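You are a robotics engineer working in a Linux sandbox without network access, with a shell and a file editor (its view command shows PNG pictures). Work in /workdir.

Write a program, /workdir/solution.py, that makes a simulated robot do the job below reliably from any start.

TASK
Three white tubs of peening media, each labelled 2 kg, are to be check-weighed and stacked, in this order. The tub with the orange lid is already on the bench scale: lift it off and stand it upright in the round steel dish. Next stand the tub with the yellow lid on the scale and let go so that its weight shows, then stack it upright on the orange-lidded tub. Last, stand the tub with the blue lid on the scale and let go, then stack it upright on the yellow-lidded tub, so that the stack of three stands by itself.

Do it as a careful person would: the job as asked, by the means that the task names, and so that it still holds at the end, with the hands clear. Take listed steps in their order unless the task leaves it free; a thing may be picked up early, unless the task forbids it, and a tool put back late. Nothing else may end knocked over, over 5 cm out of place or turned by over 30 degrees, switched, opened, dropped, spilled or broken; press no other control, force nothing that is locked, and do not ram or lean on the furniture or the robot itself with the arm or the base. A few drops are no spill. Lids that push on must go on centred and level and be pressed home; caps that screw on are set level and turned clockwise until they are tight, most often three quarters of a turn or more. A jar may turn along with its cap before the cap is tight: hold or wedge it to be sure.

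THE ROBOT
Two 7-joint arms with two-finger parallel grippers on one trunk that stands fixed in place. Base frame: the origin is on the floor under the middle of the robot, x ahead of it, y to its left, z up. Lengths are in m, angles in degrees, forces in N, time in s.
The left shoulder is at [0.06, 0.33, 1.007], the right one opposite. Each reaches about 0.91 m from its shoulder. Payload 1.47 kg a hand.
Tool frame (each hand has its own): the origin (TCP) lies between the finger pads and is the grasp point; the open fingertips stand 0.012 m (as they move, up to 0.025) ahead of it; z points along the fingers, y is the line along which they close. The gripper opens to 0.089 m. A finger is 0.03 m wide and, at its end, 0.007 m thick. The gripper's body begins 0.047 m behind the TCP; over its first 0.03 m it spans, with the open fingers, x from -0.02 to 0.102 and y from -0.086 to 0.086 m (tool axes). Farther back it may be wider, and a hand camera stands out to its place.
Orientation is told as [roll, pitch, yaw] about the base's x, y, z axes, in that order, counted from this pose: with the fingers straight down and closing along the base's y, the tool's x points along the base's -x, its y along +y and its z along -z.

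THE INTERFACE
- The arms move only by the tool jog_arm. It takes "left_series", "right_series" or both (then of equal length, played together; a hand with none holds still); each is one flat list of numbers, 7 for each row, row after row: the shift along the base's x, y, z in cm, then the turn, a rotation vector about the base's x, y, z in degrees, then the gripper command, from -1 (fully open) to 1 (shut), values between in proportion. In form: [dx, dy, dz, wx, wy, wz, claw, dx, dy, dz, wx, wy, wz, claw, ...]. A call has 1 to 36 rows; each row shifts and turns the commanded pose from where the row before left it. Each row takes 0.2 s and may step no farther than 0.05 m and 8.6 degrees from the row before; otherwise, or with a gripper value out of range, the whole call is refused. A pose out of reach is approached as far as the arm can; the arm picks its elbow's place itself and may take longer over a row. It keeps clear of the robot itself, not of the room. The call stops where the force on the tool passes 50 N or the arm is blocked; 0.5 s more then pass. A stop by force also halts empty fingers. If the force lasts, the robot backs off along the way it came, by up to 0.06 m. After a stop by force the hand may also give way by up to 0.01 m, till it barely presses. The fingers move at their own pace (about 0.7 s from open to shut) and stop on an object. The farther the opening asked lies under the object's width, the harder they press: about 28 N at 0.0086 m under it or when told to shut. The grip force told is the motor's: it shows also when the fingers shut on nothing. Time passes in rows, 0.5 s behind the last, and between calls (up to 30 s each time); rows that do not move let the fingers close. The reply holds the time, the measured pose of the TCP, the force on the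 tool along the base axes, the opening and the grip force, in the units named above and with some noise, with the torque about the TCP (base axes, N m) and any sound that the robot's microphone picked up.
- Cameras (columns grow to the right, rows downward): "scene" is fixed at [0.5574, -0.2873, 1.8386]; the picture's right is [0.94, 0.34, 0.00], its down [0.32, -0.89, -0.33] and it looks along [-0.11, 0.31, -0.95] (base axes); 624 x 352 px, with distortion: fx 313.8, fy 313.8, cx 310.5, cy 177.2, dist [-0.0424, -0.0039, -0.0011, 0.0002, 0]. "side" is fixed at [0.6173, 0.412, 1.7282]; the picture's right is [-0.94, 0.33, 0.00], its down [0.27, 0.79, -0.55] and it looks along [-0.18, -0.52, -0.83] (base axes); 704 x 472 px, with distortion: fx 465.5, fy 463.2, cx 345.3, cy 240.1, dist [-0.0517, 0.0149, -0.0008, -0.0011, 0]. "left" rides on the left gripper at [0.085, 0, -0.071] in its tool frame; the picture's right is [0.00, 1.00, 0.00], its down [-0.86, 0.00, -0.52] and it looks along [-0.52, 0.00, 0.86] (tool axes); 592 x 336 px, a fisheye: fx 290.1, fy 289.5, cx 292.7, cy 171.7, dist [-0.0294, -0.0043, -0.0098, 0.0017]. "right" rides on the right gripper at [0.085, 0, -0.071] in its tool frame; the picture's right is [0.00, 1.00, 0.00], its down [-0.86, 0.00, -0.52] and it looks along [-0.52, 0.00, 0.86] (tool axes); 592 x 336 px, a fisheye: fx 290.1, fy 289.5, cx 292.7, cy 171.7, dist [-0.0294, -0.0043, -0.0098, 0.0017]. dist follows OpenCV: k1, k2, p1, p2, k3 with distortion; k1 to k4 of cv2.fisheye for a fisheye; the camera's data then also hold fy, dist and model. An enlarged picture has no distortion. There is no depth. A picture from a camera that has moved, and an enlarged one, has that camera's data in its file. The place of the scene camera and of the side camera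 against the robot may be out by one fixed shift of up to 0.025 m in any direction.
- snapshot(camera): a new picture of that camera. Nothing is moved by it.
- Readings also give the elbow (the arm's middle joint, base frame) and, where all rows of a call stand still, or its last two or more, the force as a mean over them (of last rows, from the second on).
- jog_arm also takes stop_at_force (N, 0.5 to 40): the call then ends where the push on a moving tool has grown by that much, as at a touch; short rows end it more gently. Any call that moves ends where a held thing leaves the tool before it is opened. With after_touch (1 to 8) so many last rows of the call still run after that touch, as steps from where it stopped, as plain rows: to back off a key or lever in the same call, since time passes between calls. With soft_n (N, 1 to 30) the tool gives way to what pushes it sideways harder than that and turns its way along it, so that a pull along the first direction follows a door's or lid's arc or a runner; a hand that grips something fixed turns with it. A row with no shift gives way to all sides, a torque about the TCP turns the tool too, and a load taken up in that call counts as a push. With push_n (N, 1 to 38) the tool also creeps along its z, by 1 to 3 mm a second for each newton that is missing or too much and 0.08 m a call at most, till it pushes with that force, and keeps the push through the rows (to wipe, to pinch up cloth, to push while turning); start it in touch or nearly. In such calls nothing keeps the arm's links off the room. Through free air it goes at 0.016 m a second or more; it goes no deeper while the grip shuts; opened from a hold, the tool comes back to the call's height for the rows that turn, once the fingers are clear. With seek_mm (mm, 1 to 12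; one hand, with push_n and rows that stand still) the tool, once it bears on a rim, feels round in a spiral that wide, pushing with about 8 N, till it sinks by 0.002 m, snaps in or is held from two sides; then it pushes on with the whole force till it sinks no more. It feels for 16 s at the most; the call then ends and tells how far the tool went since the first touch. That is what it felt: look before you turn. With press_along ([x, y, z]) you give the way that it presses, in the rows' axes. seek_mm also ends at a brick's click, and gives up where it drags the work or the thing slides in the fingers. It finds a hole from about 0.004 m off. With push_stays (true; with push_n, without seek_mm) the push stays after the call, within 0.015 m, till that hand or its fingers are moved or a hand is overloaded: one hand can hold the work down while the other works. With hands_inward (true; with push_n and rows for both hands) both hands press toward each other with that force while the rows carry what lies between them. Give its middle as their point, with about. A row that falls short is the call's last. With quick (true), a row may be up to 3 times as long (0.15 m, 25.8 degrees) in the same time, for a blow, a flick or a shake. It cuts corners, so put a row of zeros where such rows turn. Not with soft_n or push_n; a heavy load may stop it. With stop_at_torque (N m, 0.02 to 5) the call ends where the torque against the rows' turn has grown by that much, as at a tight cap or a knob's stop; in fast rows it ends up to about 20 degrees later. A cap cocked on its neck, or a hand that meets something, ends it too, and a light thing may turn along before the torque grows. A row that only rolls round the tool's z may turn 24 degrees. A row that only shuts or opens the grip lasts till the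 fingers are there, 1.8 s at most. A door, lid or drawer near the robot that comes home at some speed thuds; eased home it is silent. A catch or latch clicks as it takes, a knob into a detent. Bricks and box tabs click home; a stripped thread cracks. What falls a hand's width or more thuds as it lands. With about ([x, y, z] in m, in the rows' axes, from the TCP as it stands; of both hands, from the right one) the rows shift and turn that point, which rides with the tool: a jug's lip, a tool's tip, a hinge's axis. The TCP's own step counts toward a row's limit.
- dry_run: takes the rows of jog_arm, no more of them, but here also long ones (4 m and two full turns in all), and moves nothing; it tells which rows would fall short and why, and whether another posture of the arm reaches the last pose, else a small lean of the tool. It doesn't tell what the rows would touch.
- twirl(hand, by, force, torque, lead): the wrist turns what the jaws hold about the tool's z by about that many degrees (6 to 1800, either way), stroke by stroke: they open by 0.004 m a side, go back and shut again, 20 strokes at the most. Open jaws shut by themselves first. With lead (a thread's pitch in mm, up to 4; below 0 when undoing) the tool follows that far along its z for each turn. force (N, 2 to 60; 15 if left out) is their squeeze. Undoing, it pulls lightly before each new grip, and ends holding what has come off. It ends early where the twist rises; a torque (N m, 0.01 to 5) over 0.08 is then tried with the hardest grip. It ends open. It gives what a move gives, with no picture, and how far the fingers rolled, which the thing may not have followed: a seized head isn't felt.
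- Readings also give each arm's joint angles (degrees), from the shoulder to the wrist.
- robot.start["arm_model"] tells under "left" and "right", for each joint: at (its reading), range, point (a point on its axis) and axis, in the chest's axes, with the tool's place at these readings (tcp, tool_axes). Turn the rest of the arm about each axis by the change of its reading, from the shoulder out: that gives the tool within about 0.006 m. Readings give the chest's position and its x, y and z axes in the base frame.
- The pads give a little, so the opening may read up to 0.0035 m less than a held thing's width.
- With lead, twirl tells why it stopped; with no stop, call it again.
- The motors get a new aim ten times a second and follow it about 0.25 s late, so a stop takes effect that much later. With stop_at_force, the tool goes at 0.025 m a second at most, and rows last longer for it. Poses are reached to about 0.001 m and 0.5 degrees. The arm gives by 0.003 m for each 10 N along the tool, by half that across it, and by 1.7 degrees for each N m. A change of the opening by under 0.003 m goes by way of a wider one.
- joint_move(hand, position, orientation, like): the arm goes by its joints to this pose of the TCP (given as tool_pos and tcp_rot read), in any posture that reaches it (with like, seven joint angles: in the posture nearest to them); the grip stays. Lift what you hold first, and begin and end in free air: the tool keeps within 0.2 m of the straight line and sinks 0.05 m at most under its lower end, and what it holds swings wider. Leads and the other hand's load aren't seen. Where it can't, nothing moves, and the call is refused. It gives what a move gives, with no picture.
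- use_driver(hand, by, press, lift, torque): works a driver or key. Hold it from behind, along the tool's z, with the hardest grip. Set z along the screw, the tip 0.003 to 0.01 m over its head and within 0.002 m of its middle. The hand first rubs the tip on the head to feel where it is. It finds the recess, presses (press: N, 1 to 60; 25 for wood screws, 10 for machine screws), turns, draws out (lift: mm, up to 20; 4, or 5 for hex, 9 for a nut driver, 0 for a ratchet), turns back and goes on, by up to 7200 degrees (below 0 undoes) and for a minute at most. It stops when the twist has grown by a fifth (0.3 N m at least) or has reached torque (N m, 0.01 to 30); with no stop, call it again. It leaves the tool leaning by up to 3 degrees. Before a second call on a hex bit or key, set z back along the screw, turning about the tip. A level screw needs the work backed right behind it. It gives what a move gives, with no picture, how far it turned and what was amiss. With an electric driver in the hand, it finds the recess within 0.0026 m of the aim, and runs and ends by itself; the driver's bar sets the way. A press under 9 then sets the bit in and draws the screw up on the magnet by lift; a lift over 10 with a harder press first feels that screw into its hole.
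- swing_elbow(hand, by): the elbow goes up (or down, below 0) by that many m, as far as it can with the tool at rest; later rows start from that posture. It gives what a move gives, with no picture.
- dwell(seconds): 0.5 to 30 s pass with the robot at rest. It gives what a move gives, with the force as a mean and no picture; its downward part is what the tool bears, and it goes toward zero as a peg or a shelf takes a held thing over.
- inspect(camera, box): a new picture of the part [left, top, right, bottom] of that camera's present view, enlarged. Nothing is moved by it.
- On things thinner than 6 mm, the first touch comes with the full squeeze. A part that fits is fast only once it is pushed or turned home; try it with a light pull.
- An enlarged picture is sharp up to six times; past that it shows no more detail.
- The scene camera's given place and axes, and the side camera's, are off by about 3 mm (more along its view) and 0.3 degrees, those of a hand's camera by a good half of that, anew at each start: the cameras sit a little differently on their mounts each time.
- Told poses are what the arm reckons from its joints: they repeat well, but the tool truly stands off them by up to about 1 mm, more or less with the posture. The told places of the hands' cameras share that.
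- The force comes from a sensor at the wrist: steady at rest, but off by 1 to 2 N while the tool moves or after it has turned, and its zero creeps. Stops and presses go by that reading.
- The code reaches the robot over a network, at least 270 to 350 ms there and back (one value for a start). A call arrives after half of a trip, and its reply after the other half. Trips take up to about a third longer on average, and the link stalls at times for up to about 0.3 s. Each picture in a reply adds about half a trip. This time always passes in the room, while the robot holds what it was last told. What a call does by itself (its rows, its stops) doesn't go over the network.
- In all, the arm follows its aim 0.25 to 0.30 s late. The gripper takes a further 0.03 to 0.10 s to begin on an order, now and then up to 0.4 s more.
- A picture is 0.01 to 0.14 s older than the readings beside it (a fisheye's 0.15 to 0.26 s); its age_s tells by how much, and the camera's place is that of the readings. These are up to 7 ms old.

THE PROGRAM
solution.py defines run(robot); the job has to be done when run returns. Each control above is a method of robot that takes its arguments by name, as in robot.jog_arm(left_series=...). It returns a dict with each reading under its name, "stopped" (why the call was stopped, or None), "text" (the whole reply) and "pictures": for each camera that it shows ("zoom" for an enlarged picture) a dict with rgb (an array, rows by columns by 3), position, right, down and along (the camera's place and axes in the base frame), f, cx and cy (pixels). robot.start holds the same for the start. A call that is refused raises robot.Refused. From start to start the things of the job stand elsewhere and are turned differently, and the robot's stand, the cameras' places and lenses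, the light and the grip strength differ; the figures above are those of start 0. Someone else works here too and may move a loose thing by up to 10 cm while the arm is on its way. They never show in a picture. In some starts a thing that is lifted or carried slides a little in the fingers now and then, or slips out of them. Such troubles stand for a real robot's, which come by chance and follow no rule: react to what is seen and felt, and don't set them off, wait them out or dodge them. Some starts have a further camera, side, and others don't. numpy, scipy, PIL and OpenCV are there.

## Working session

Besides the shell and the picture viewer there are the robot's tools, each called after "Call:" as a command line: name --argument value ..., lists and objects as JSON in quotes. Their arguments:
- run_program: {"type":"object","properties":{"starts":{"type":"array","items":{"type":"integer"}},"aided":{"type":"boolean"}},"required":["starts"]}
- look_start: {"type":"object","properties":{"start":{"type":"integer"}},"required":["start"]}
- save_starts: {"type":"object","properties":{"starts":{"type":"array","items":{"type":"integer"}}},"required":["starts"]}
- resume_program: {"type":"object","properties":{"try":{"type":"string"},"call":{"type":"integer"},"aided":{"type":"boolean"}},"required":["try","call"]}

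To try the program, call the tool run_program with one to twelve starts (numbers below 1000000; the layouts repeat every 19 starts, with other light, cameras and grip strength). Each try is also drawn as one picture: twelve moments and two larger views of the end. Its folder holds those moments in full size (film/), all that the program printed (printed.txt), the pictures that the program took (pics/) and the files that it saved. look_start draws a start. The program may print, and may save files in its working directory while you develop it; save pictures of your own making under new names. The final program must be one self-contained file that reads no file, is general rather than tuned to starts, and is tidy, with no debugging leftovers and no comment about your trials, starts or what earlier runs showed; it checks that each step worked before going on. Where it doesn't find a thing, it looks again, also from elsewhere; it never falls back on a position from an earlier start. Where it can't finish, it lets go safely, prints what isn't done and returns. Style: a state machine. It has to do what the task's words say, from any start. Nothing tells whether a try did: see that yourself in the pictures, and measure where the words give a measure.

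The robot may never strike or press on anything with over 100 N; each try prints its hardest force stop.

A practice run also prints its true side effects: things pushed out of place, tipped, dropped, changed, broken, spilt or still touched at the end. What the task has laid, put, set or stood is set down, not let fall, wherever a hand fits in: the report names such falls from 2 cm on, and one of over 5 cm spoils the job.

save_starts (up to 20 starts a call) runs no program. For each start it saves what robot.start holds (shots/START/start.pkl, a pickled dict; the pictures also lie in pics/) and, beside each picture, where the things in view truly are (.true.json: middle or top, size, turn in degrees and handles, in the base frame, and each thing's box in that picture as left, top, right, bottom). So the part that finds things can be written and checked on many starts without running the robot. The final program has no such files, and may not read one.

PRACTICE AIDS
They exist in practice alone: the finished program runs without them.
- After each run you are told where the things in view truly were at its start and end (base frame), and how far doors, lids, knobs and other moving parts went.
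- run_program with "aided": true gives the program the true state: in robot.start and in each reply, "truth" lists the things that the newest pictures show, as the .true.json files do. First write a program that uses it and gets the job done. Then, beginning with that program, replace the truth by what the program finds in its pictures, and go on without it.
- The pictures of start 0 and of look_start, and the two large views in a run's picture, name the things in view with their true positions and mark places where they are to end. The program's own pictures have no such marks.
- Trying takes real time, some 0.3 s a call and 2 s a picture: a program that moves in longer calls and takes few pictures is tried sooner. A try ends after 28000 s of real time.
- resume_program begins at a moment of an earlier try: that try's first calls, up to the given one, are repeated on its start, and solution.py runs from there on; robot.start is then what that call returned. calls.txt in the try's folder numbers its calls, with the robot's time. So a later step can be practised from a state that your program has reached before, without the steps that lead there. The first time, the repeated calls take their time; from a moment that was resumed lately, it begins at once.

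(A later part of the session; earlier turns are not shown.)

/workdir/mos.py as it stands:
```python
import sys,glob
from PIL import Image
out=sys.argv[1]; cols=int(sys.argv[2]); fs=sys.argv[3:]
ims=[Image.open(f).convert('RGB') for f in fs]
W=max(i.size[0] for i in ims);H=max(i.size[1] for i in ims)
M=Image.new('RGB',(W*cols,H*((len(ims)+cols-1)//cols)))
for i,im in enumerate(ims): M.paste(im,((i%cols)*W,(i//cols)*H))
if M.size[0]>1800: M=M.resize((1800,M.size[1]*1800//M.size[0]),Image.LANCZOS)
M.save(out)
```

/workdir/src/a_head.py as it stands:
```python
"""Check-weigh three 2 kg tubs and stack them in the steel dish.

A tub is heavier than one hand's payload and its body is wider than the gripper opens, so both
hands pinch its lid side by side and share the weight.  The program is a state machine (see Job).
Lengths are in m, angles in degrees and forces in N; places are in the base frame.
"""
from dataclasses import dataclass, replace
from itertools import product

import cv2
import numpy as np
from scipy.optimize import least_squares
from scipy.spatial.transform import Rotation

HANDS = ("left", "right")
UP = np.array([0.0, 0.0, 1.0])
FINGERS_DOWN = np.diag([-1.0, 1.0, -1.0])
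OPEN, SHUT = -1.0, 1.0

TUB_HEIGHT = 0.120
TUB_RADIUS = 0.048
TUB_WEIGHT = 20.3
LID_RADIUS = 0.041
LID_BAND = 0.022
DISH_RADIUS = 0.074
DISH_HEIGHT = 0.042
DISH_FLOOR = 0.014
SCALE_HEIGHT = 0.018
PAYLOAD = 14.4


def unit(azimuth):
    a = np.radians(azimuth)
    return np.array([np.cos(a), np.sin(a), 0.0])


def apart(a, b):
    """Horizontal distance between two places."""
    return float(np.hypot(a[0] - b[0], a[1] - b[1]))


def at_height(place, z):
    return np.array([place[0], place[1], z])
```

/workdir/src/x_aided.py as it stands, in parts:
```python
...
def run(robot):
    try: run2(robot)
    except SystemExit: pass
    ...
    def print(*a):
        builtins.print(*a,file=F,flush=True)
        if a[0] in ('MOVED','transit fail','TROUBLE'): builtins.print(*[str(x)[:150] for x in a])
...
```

View /tmp/m1.png

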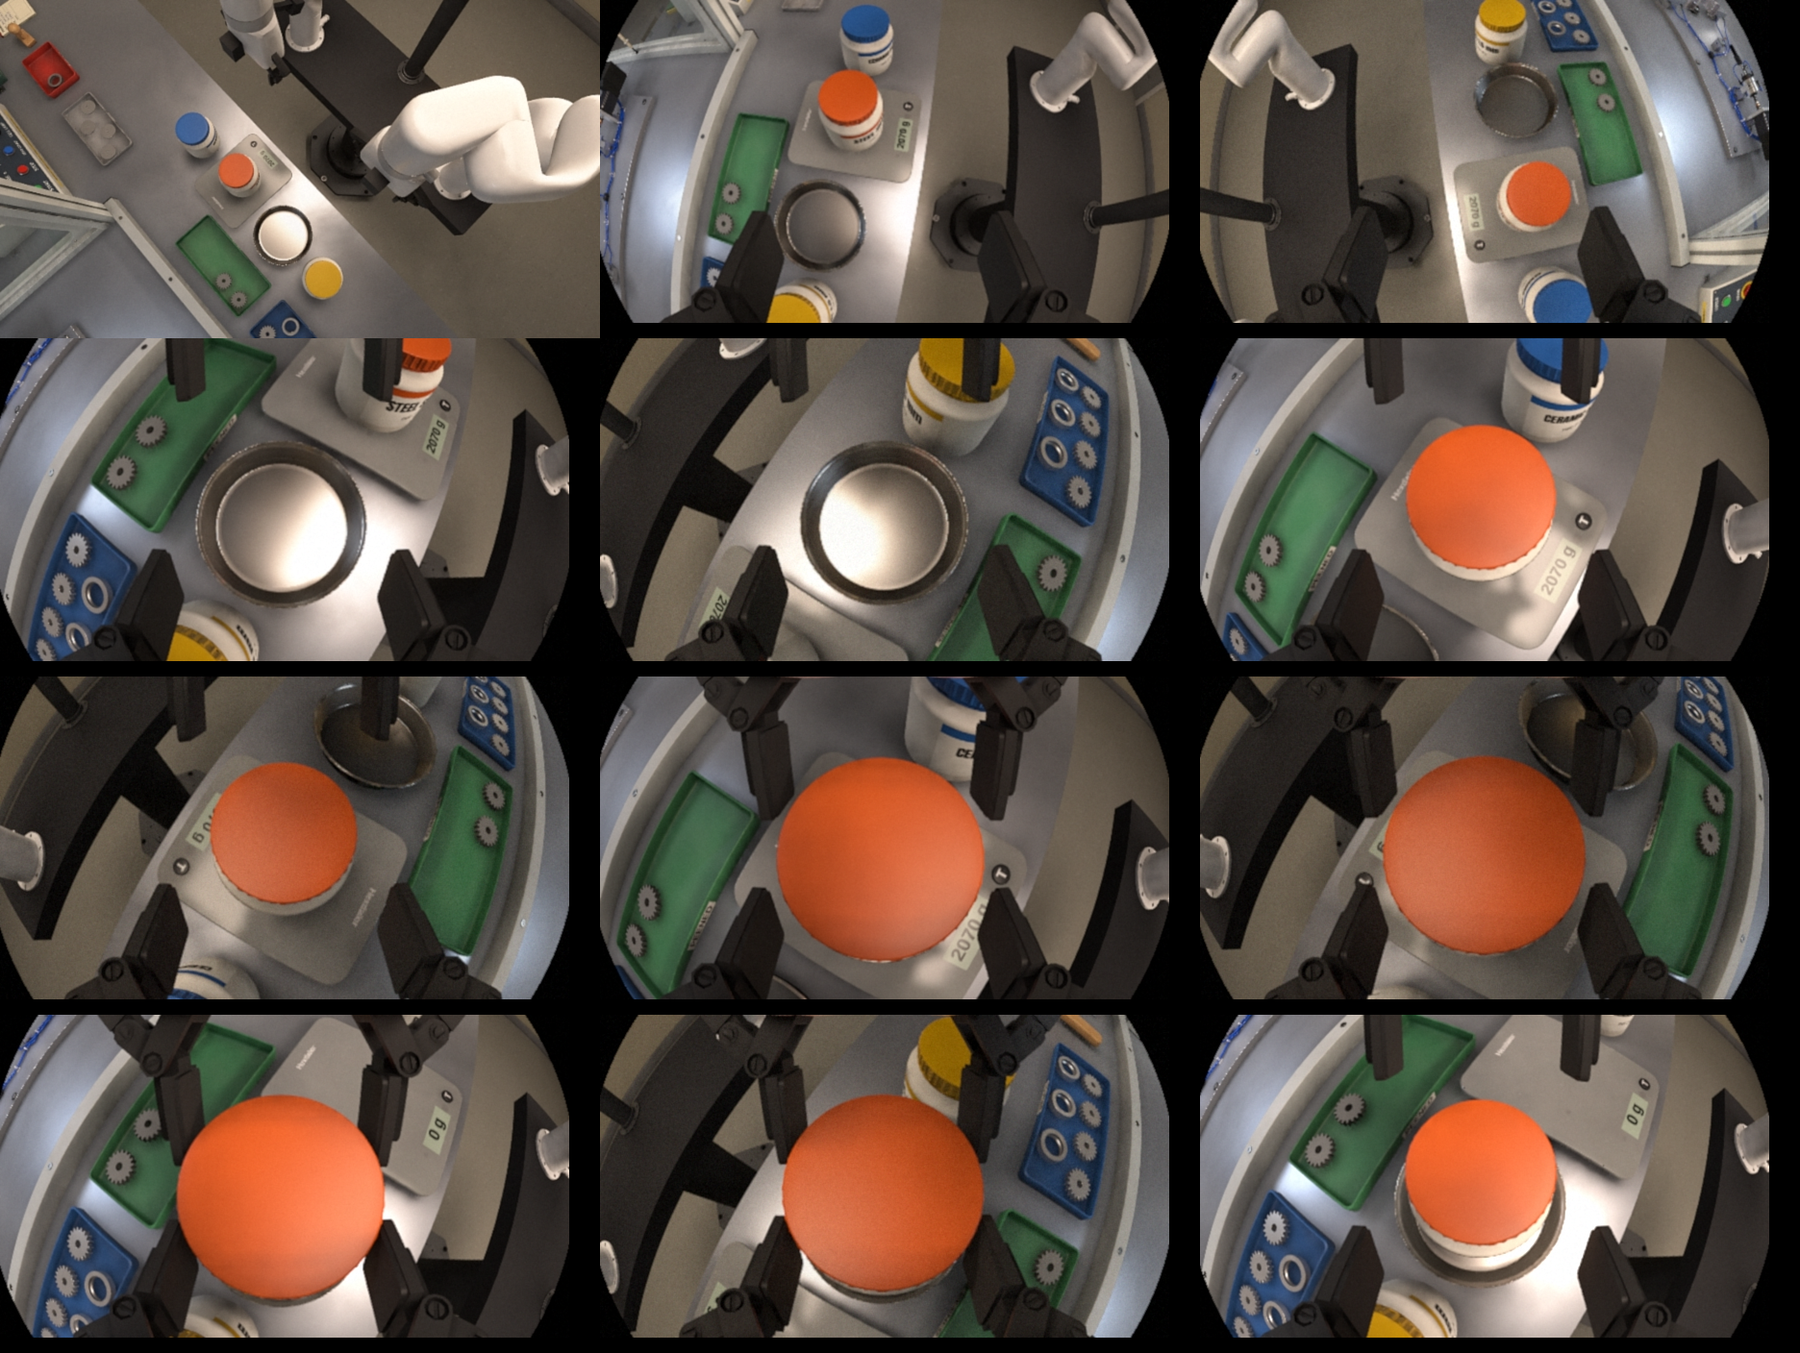

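```bash
cd /workdir && cat > data.py <<'E'
import json,glob,os,pickle,cv2,numpy as np
def loadpic(f):
    p=json.load(open(f[:-4]+'.json')); p['rgb']=cv2.imread(f)[:,:,::-1].copy(); p['file']=f; return p
def looks(dirs=None):
    out=[]
    for d in dirs or (['runs/012_start4']+sorted(glob.glob('runs/013_start*'))):
        log=json.load(open(d+'/log.json'))
        fs=sorted(f for f in glob.glob(d+'/pics/*.png') if not os.path.basename(f).startswith('000'))
        cur=None
        for f,l in zip(fs,log):
            if l['cam']=='left':
                cur=dict(dir=d,tag=l['tag'],files={},centre=np.array(l['centre'])); out.append(cur)
            cur['files'][l['cam']]=f; cur['W']={k:np.array(v) for k,v in l['W'].items()}
    return out
E
python3 - <<'E'
import sys; sys.path.insert(0,'/workdir')
from data import *
import subprocess
L=looks()
print(len(L))
fs=[l['files'][c] for l in L if l['tag']=='survey' for c in ('left','right')]
subprocess.run(['python3','mos.py','/tmp/m1.png','3']+fs)
fs=[l['files'][c] for l in L if l['tag']=='dest dish' for c in ('left','right')]
subprocess.run(['python3','mos.py','/tmp/m2.png','3']+fs)
E
```

```text
Traceback (most recent call last):
  File "<stdin>", line 4, in <module>
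  File "/workdir/data.py", line 12, in looks
    cur=dict(dir=d,tag=l['tag'],files={},centre=np.array(l['centre'])); out.append(cur)
                                                         ~^^^^^^^^^^
KeyError: 'centre'
```

View /tmp/m1.png

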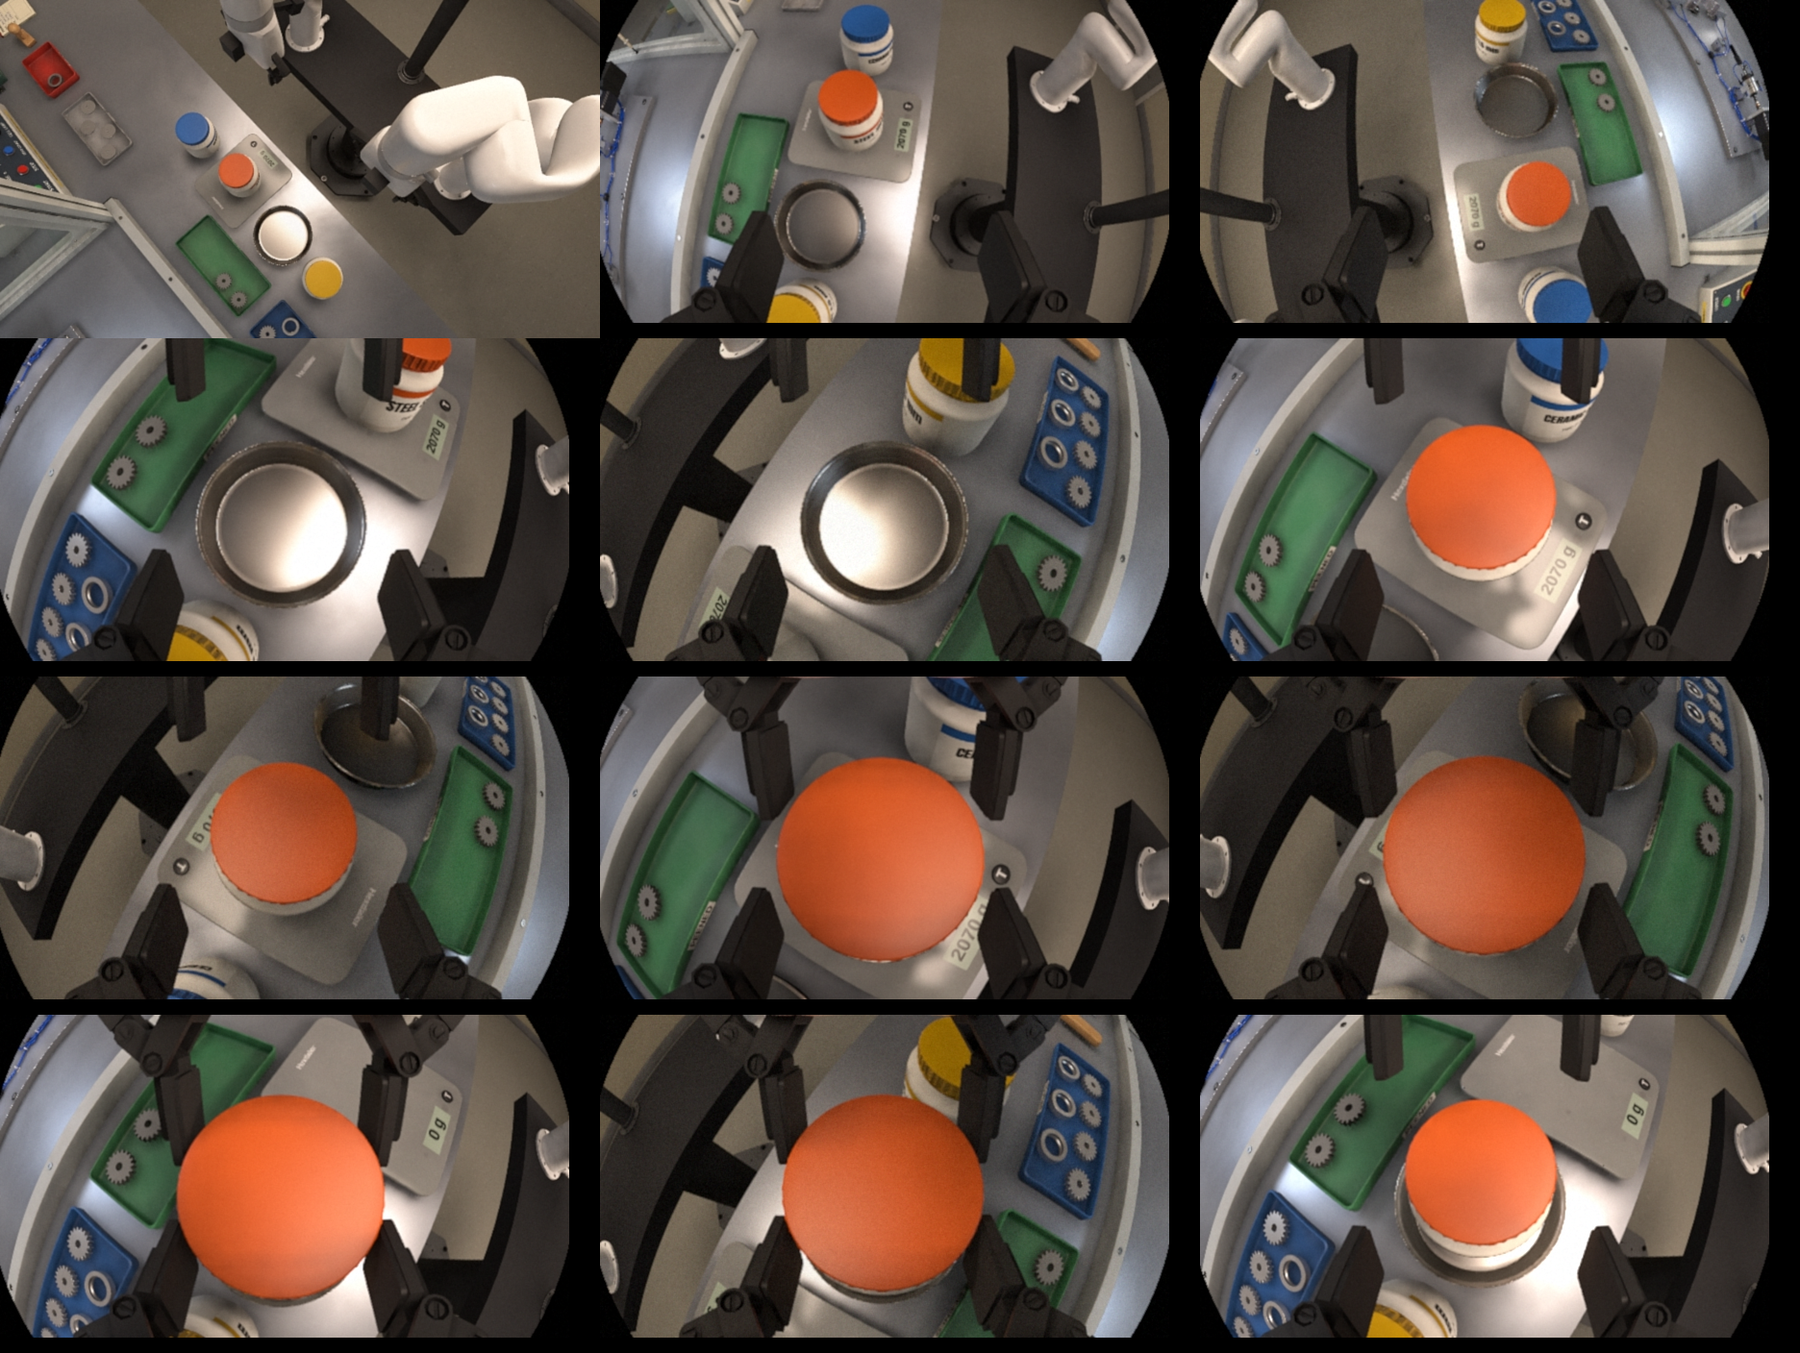

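View /tmp/m2.png

```text
The path /tmp/m2.png does not exist. Please provide a valid path.
```

```bash
cd /workdir && sed -i "s/centre=np.array(l\['centre'\])/centre=np.array(l.get('centre',[0,0,0]))/" data.py && python3 - <<'E'
import sys; sys.path.insert(0,'/workdir')
from data import *
import subprocess
L=looks()
print(len(L), [ (d,sum(l['dir']==d for l in L)) for d in sorted(set(l['dir'] for l in L))])
fs=[l['files'][c] for l in L if l['tag']=='survey' for c in ('left','right')]
subprocess.run(['python3','mos.py','/tmp/m1.png','3']+fs)
fs=[l['files'][c] for l in L if l['tag']=='dest dish' for c in ('left','right')]
subprocess.run(['python3','mos.py','/tmp/m2.png','3']+fs)
E
```

```text
240 [('runs/012_start4', 32), ('runs/013_start0', 32), ('runs/013_start1', 19), ('runs/013_start2', 10), ('runs/013_start3', 32), ('runs/013_start5', 32), ('runs/013_start6', 32), ('runs/013_start7', 32), ('runs/013_start8', 19)]
```

View /tmp/m1.png

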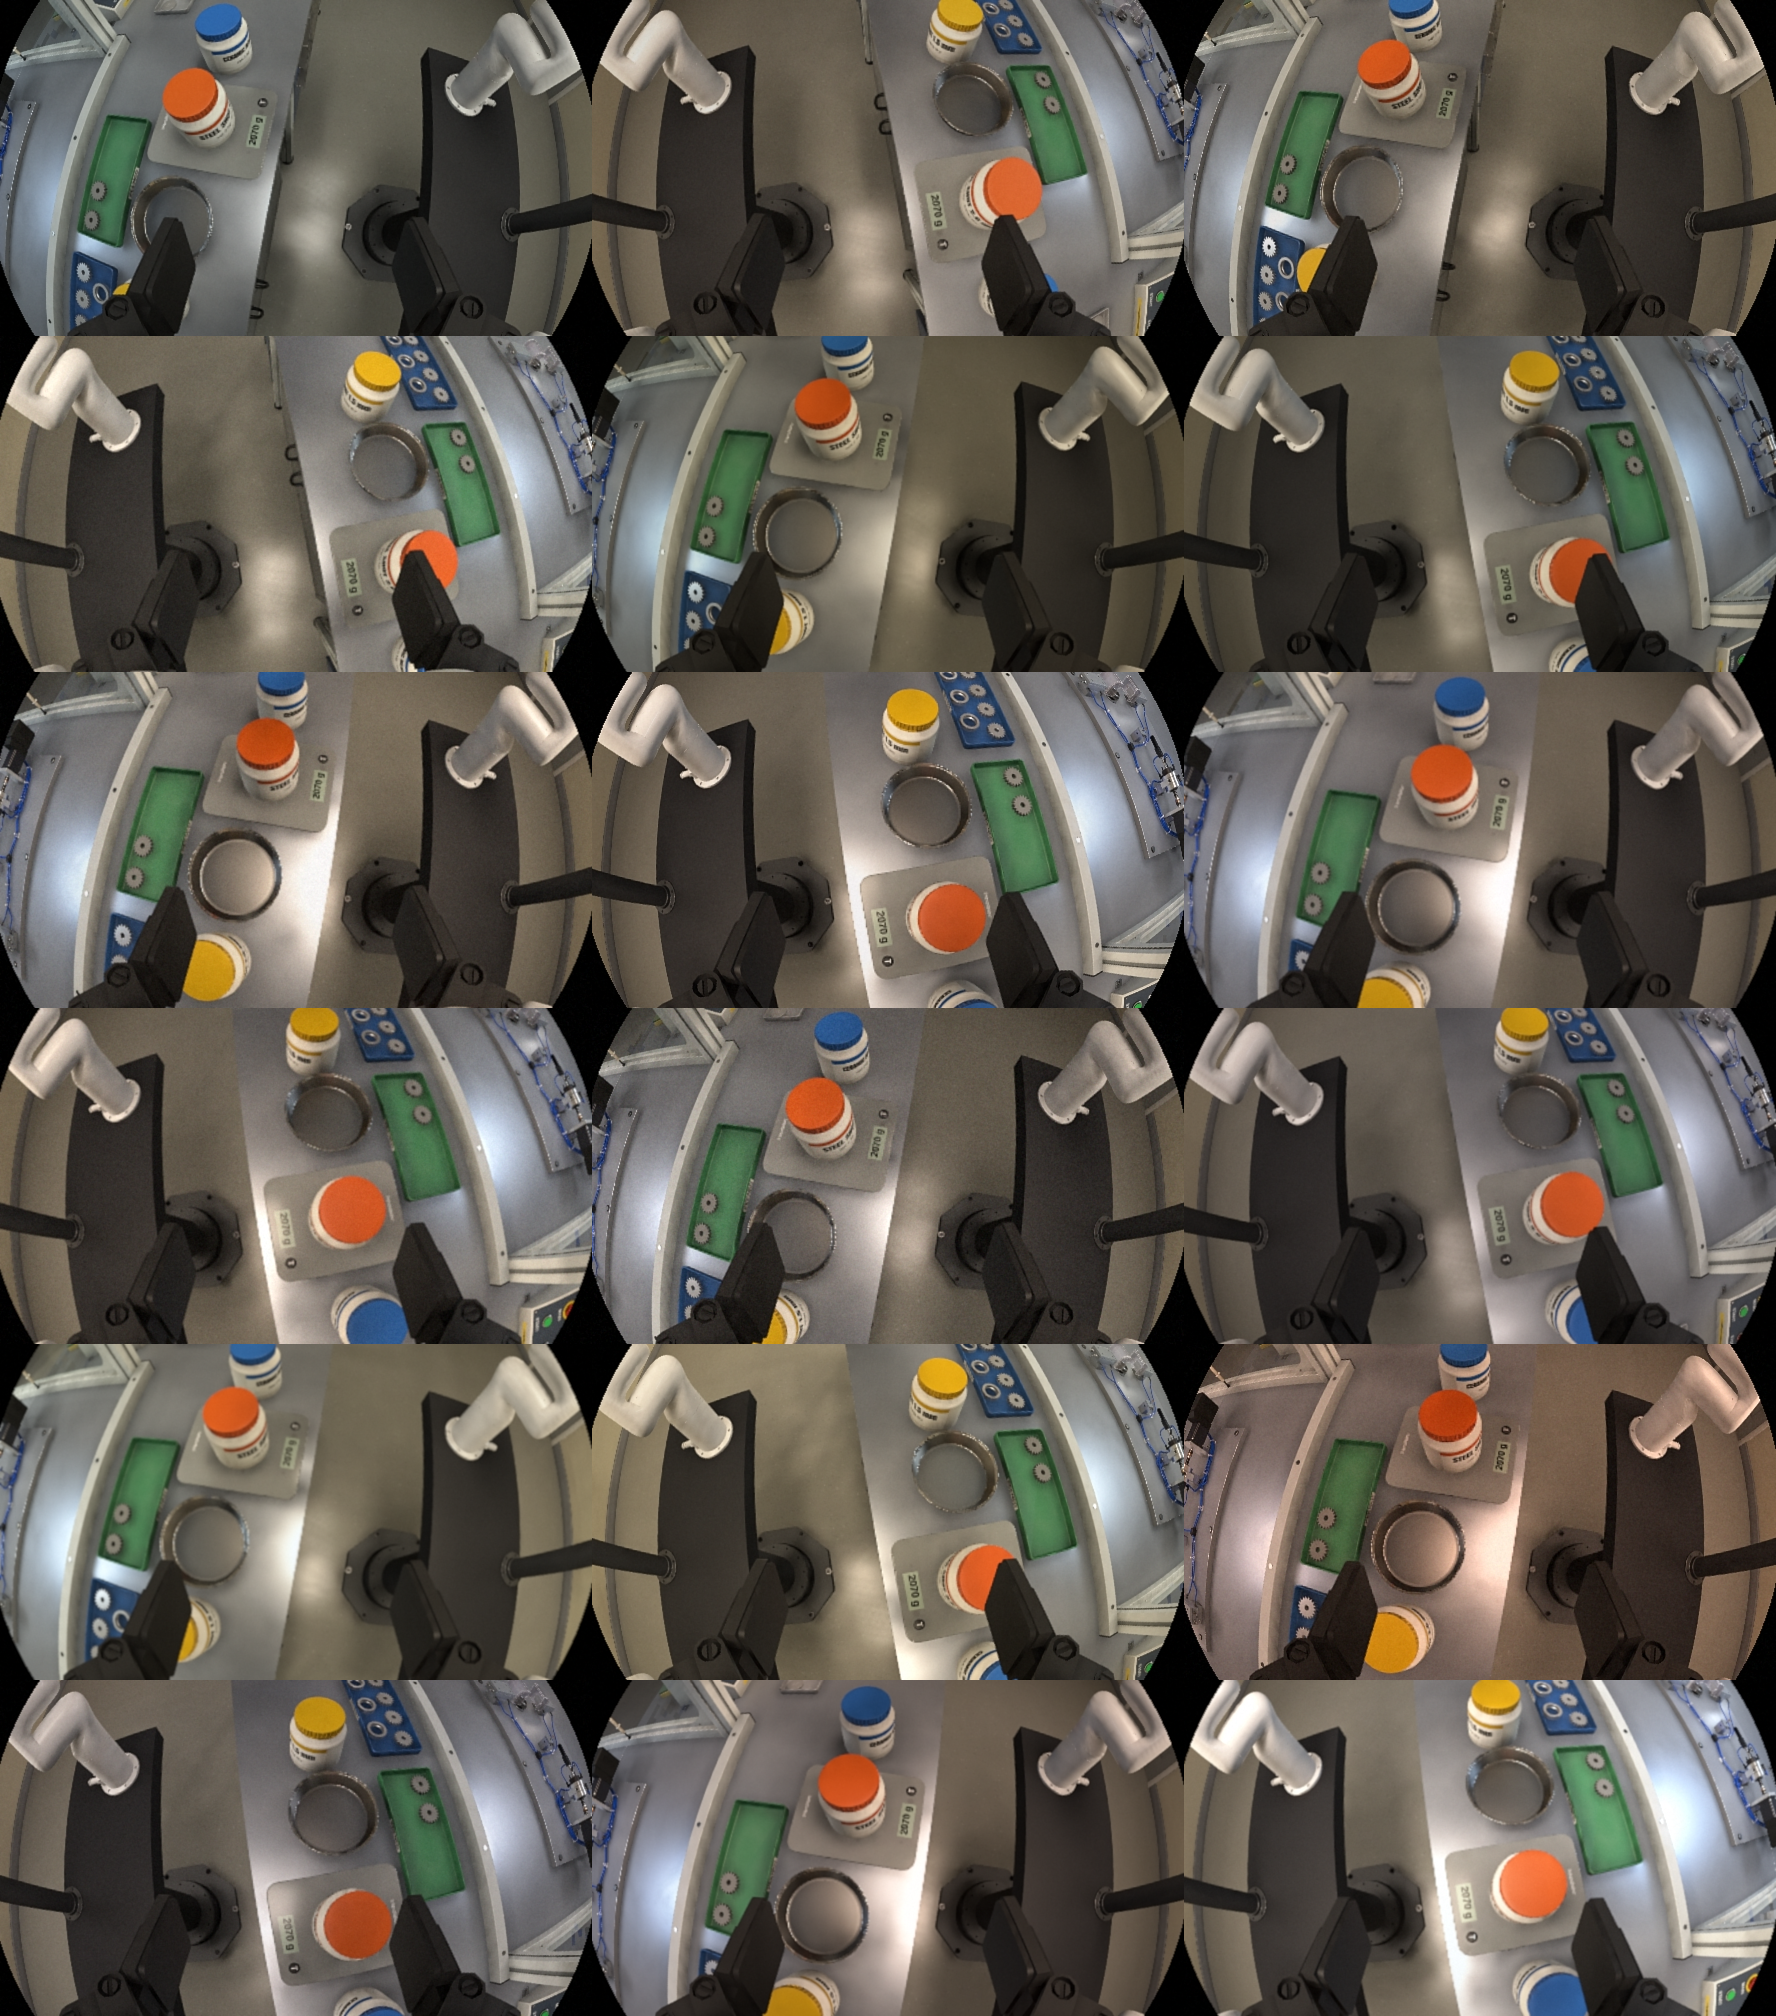

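View /tmp/m2.png

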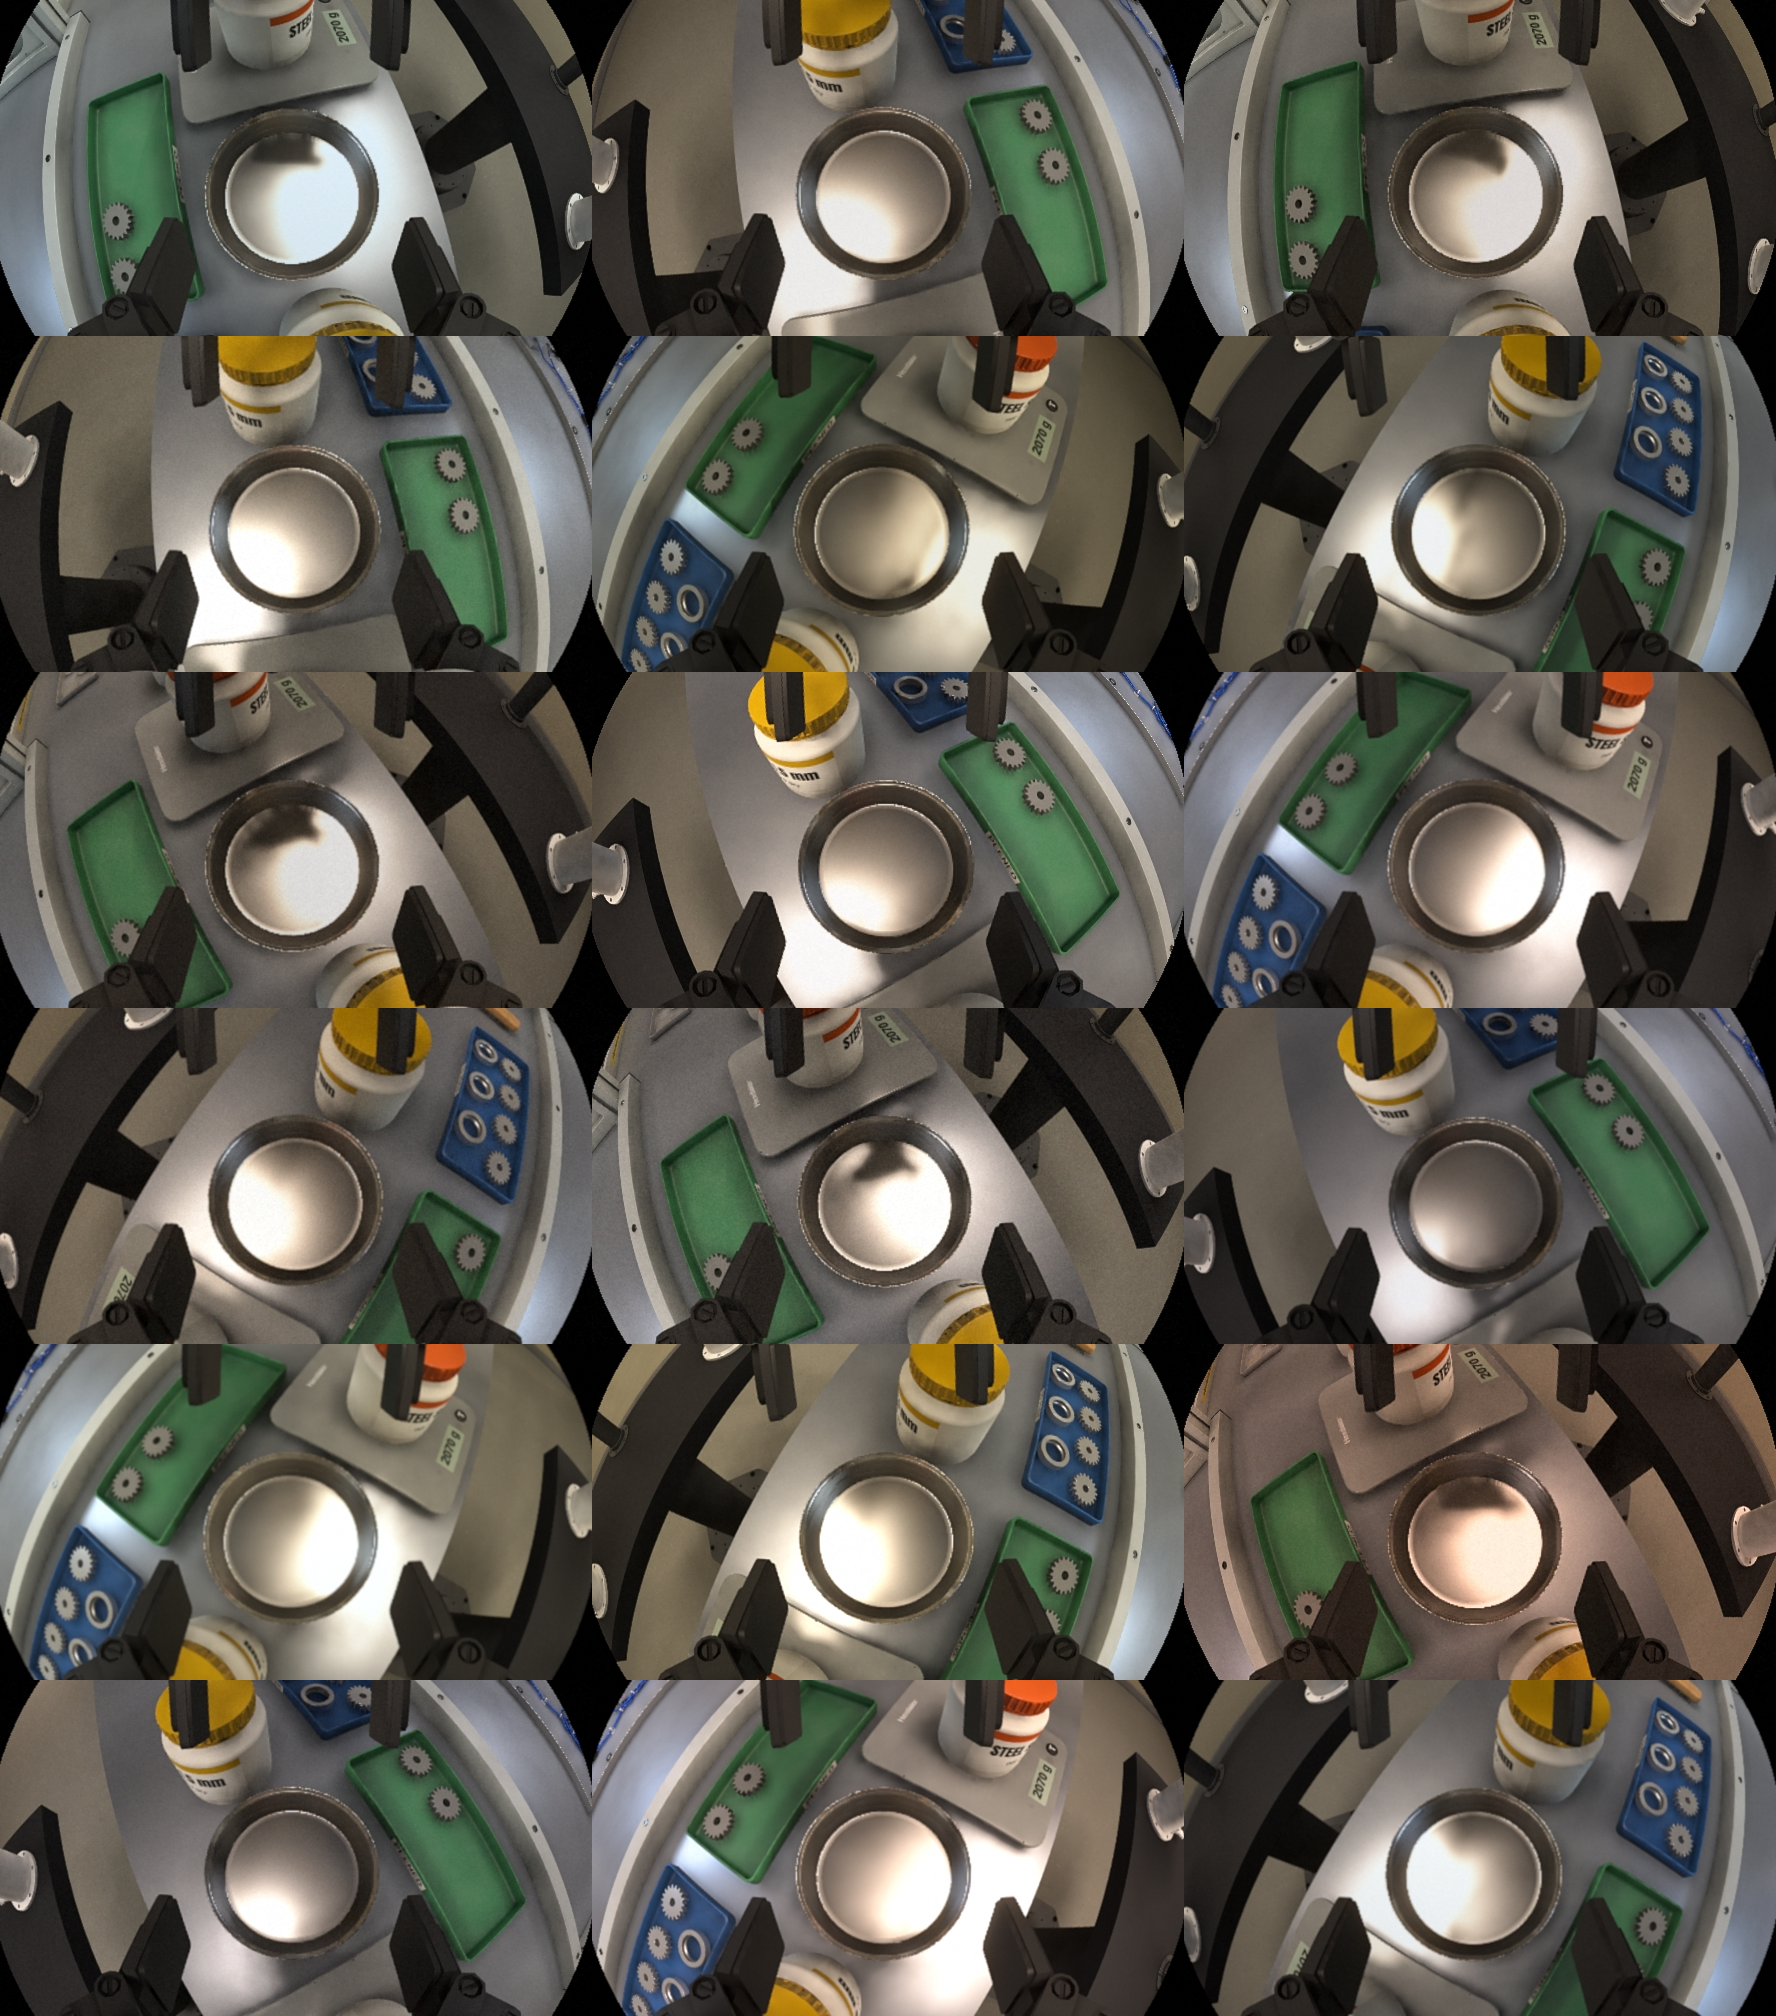

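```bash
cd /workdir && cat > src/b_cam.py <<'E'


# ---------------------------------------------------------------------------------------------
# Seeing
# ---------------------------------------------------------------------------------------------

class View:
    """One picture and its camera."""

    def __init__(self, picture):
        self.rgb = np.asarray(picture["rgb"], np.float32)
        self.position = np.array(picture["position"], float)
        self.axes = np.array([picture["right"], picture["down"], picture["along"]], float)
        self.matrix = np.array([[picture["f"], 0, picture["cx"]], [0, picture["fy"], picture["cy"]], [0, 0, 1]])
        self.dist = np.array(picture["dist"], float)

    def pixels(self, points):
        local = (points - self.position) @ self.axes.T
        out = np.hypot(local[..., 0], local[..., 1]) + 1e-12
        angle = np.arctan2(out, local[..., 2])
        bent = angle * np.polyval([*self.dist[::-1], 1], angle ** 2)
        pixels = local[..., :2] * (bent / out)[..., None] * self.matrix.diagonal()[:2] + self.matrix[:2, 2]
        return np.where(angle[..., None] < 1.05, pixels, -100.0)

    def rays(self, pixels):
        flat = cv2.fisheye.undistortPoints(np.array(pixels, float)[None], self.matrix, self.dist)[0]
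        return np.column_stack([flat, np.ones(len(flat))]) @ self.axes
E
cat > p1.py <<'E'
exec(open('src/a_head.py').read()+open('src/b_cam.py').read())
from data import *
L=looks()
stats={}
for l in L:
    for c in ('left','right'):
        v=View(loadpic(l['files'][c]))
        rgb=cv2.GaussianBlur(v.rgb,(0,0),1)
        hsv=cv2.cvtColor(rgb/255,cv2.COLOR_RGB2HSV)
        grey=(hsv[...,1]<0.4)&(hsv[...,2]>0.25)&(hsv[...,2]<0.9)
        wb=np.median(rgb[grey]/rgb[grey].mean(1,keepdims=True),axis=0)
        hsv2=cv2.cvtColor(rgb/wb/255,cv2.COLOR_RGB2HSV)
        t=l['tag'].split()
        if t[0] in('src','grip','after'):
            k=t[1]
            P=l['W'][k]+np.array([r*unit(a) for r in (0.01,0.02,0.03,0.037) for a in range(0,360,20)])
            u=v.pixels(P).round().astype(int)
            stats.setdefault(k,[]).append(np.hstack([hsv[u[:,1],u[:,0]],hsv2[u[:,1],u[:,0]]]))
        stats.setdefault('wb',[]).append(wb[None])
np.set_printoptions(precision=2,suppress=True,linewidth=150)
for k,s in stats.items():
    print(k); print(np.percentile(np.vstack(s),[0,0.5,5,50,95,99.5,100],axis=0))
E
python3 p1.py
```

```text
wb
[[0.98 0.96 0.83]
 [0.99 0.97 0.83]
 [1.   0.97 0.86]
 [1.06 1.01 0.93]
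 [1.17 1.03 0.98]
 [1.19 1.03 1.  ]
 [1.19 1.04 1.01]]
orange
[[13.35  0.27  0.46 12.25  0.18  0.44]
 [13.82  0.46  0.54 13.79  0.43  0.5 ]
 [14.77  0.58  0.65 14.9   0.51  0.61]
 [17.42  0.75  0.83 16.93  0.71  0.78]
 [18.91  0.85  0.98 18.92  0.82  0.92]
 [19.52  0.87  1.   19.69  0.85  0.94]
 [26.93  0.91  1.   20.31  0.88  0.94]]
yellow
[[31.33  0.11  0.3  23.5   0.02  0.29]
 [33.03  0.45  0.47 39.74  0.41  0.45]
 [36.37  0.59  0.63 41.13  0.54  0.6 ]
 [41.18  0.77  0.82 43.4   0.74  0.78]
 [44.53  0.89  0.97 45.55  0.87  0.92]
 [48.14  0.95  1.   49.21  0.94  0.97]
 [50.7   0.97  1.   55.63  0.96  0.97]]
blue
[[ 19.47   0.01   0.26 199.52   0.07   0.29]
 [211.9    0.18   0.31 214.     0.3    0.35]
 [212.86   0.29   0.37 215.13   0.38   0.41]
 [216.31   0.53   0.57 217.82   0.59   0.61]
 [223.09   0.66   0.69 221.73   0.7    0.74]
 [231.86   0.7    0.77 223.54   0.72   0.83]
 [291.09   0.72   0.88 226.28   0.75   0.93]]
```

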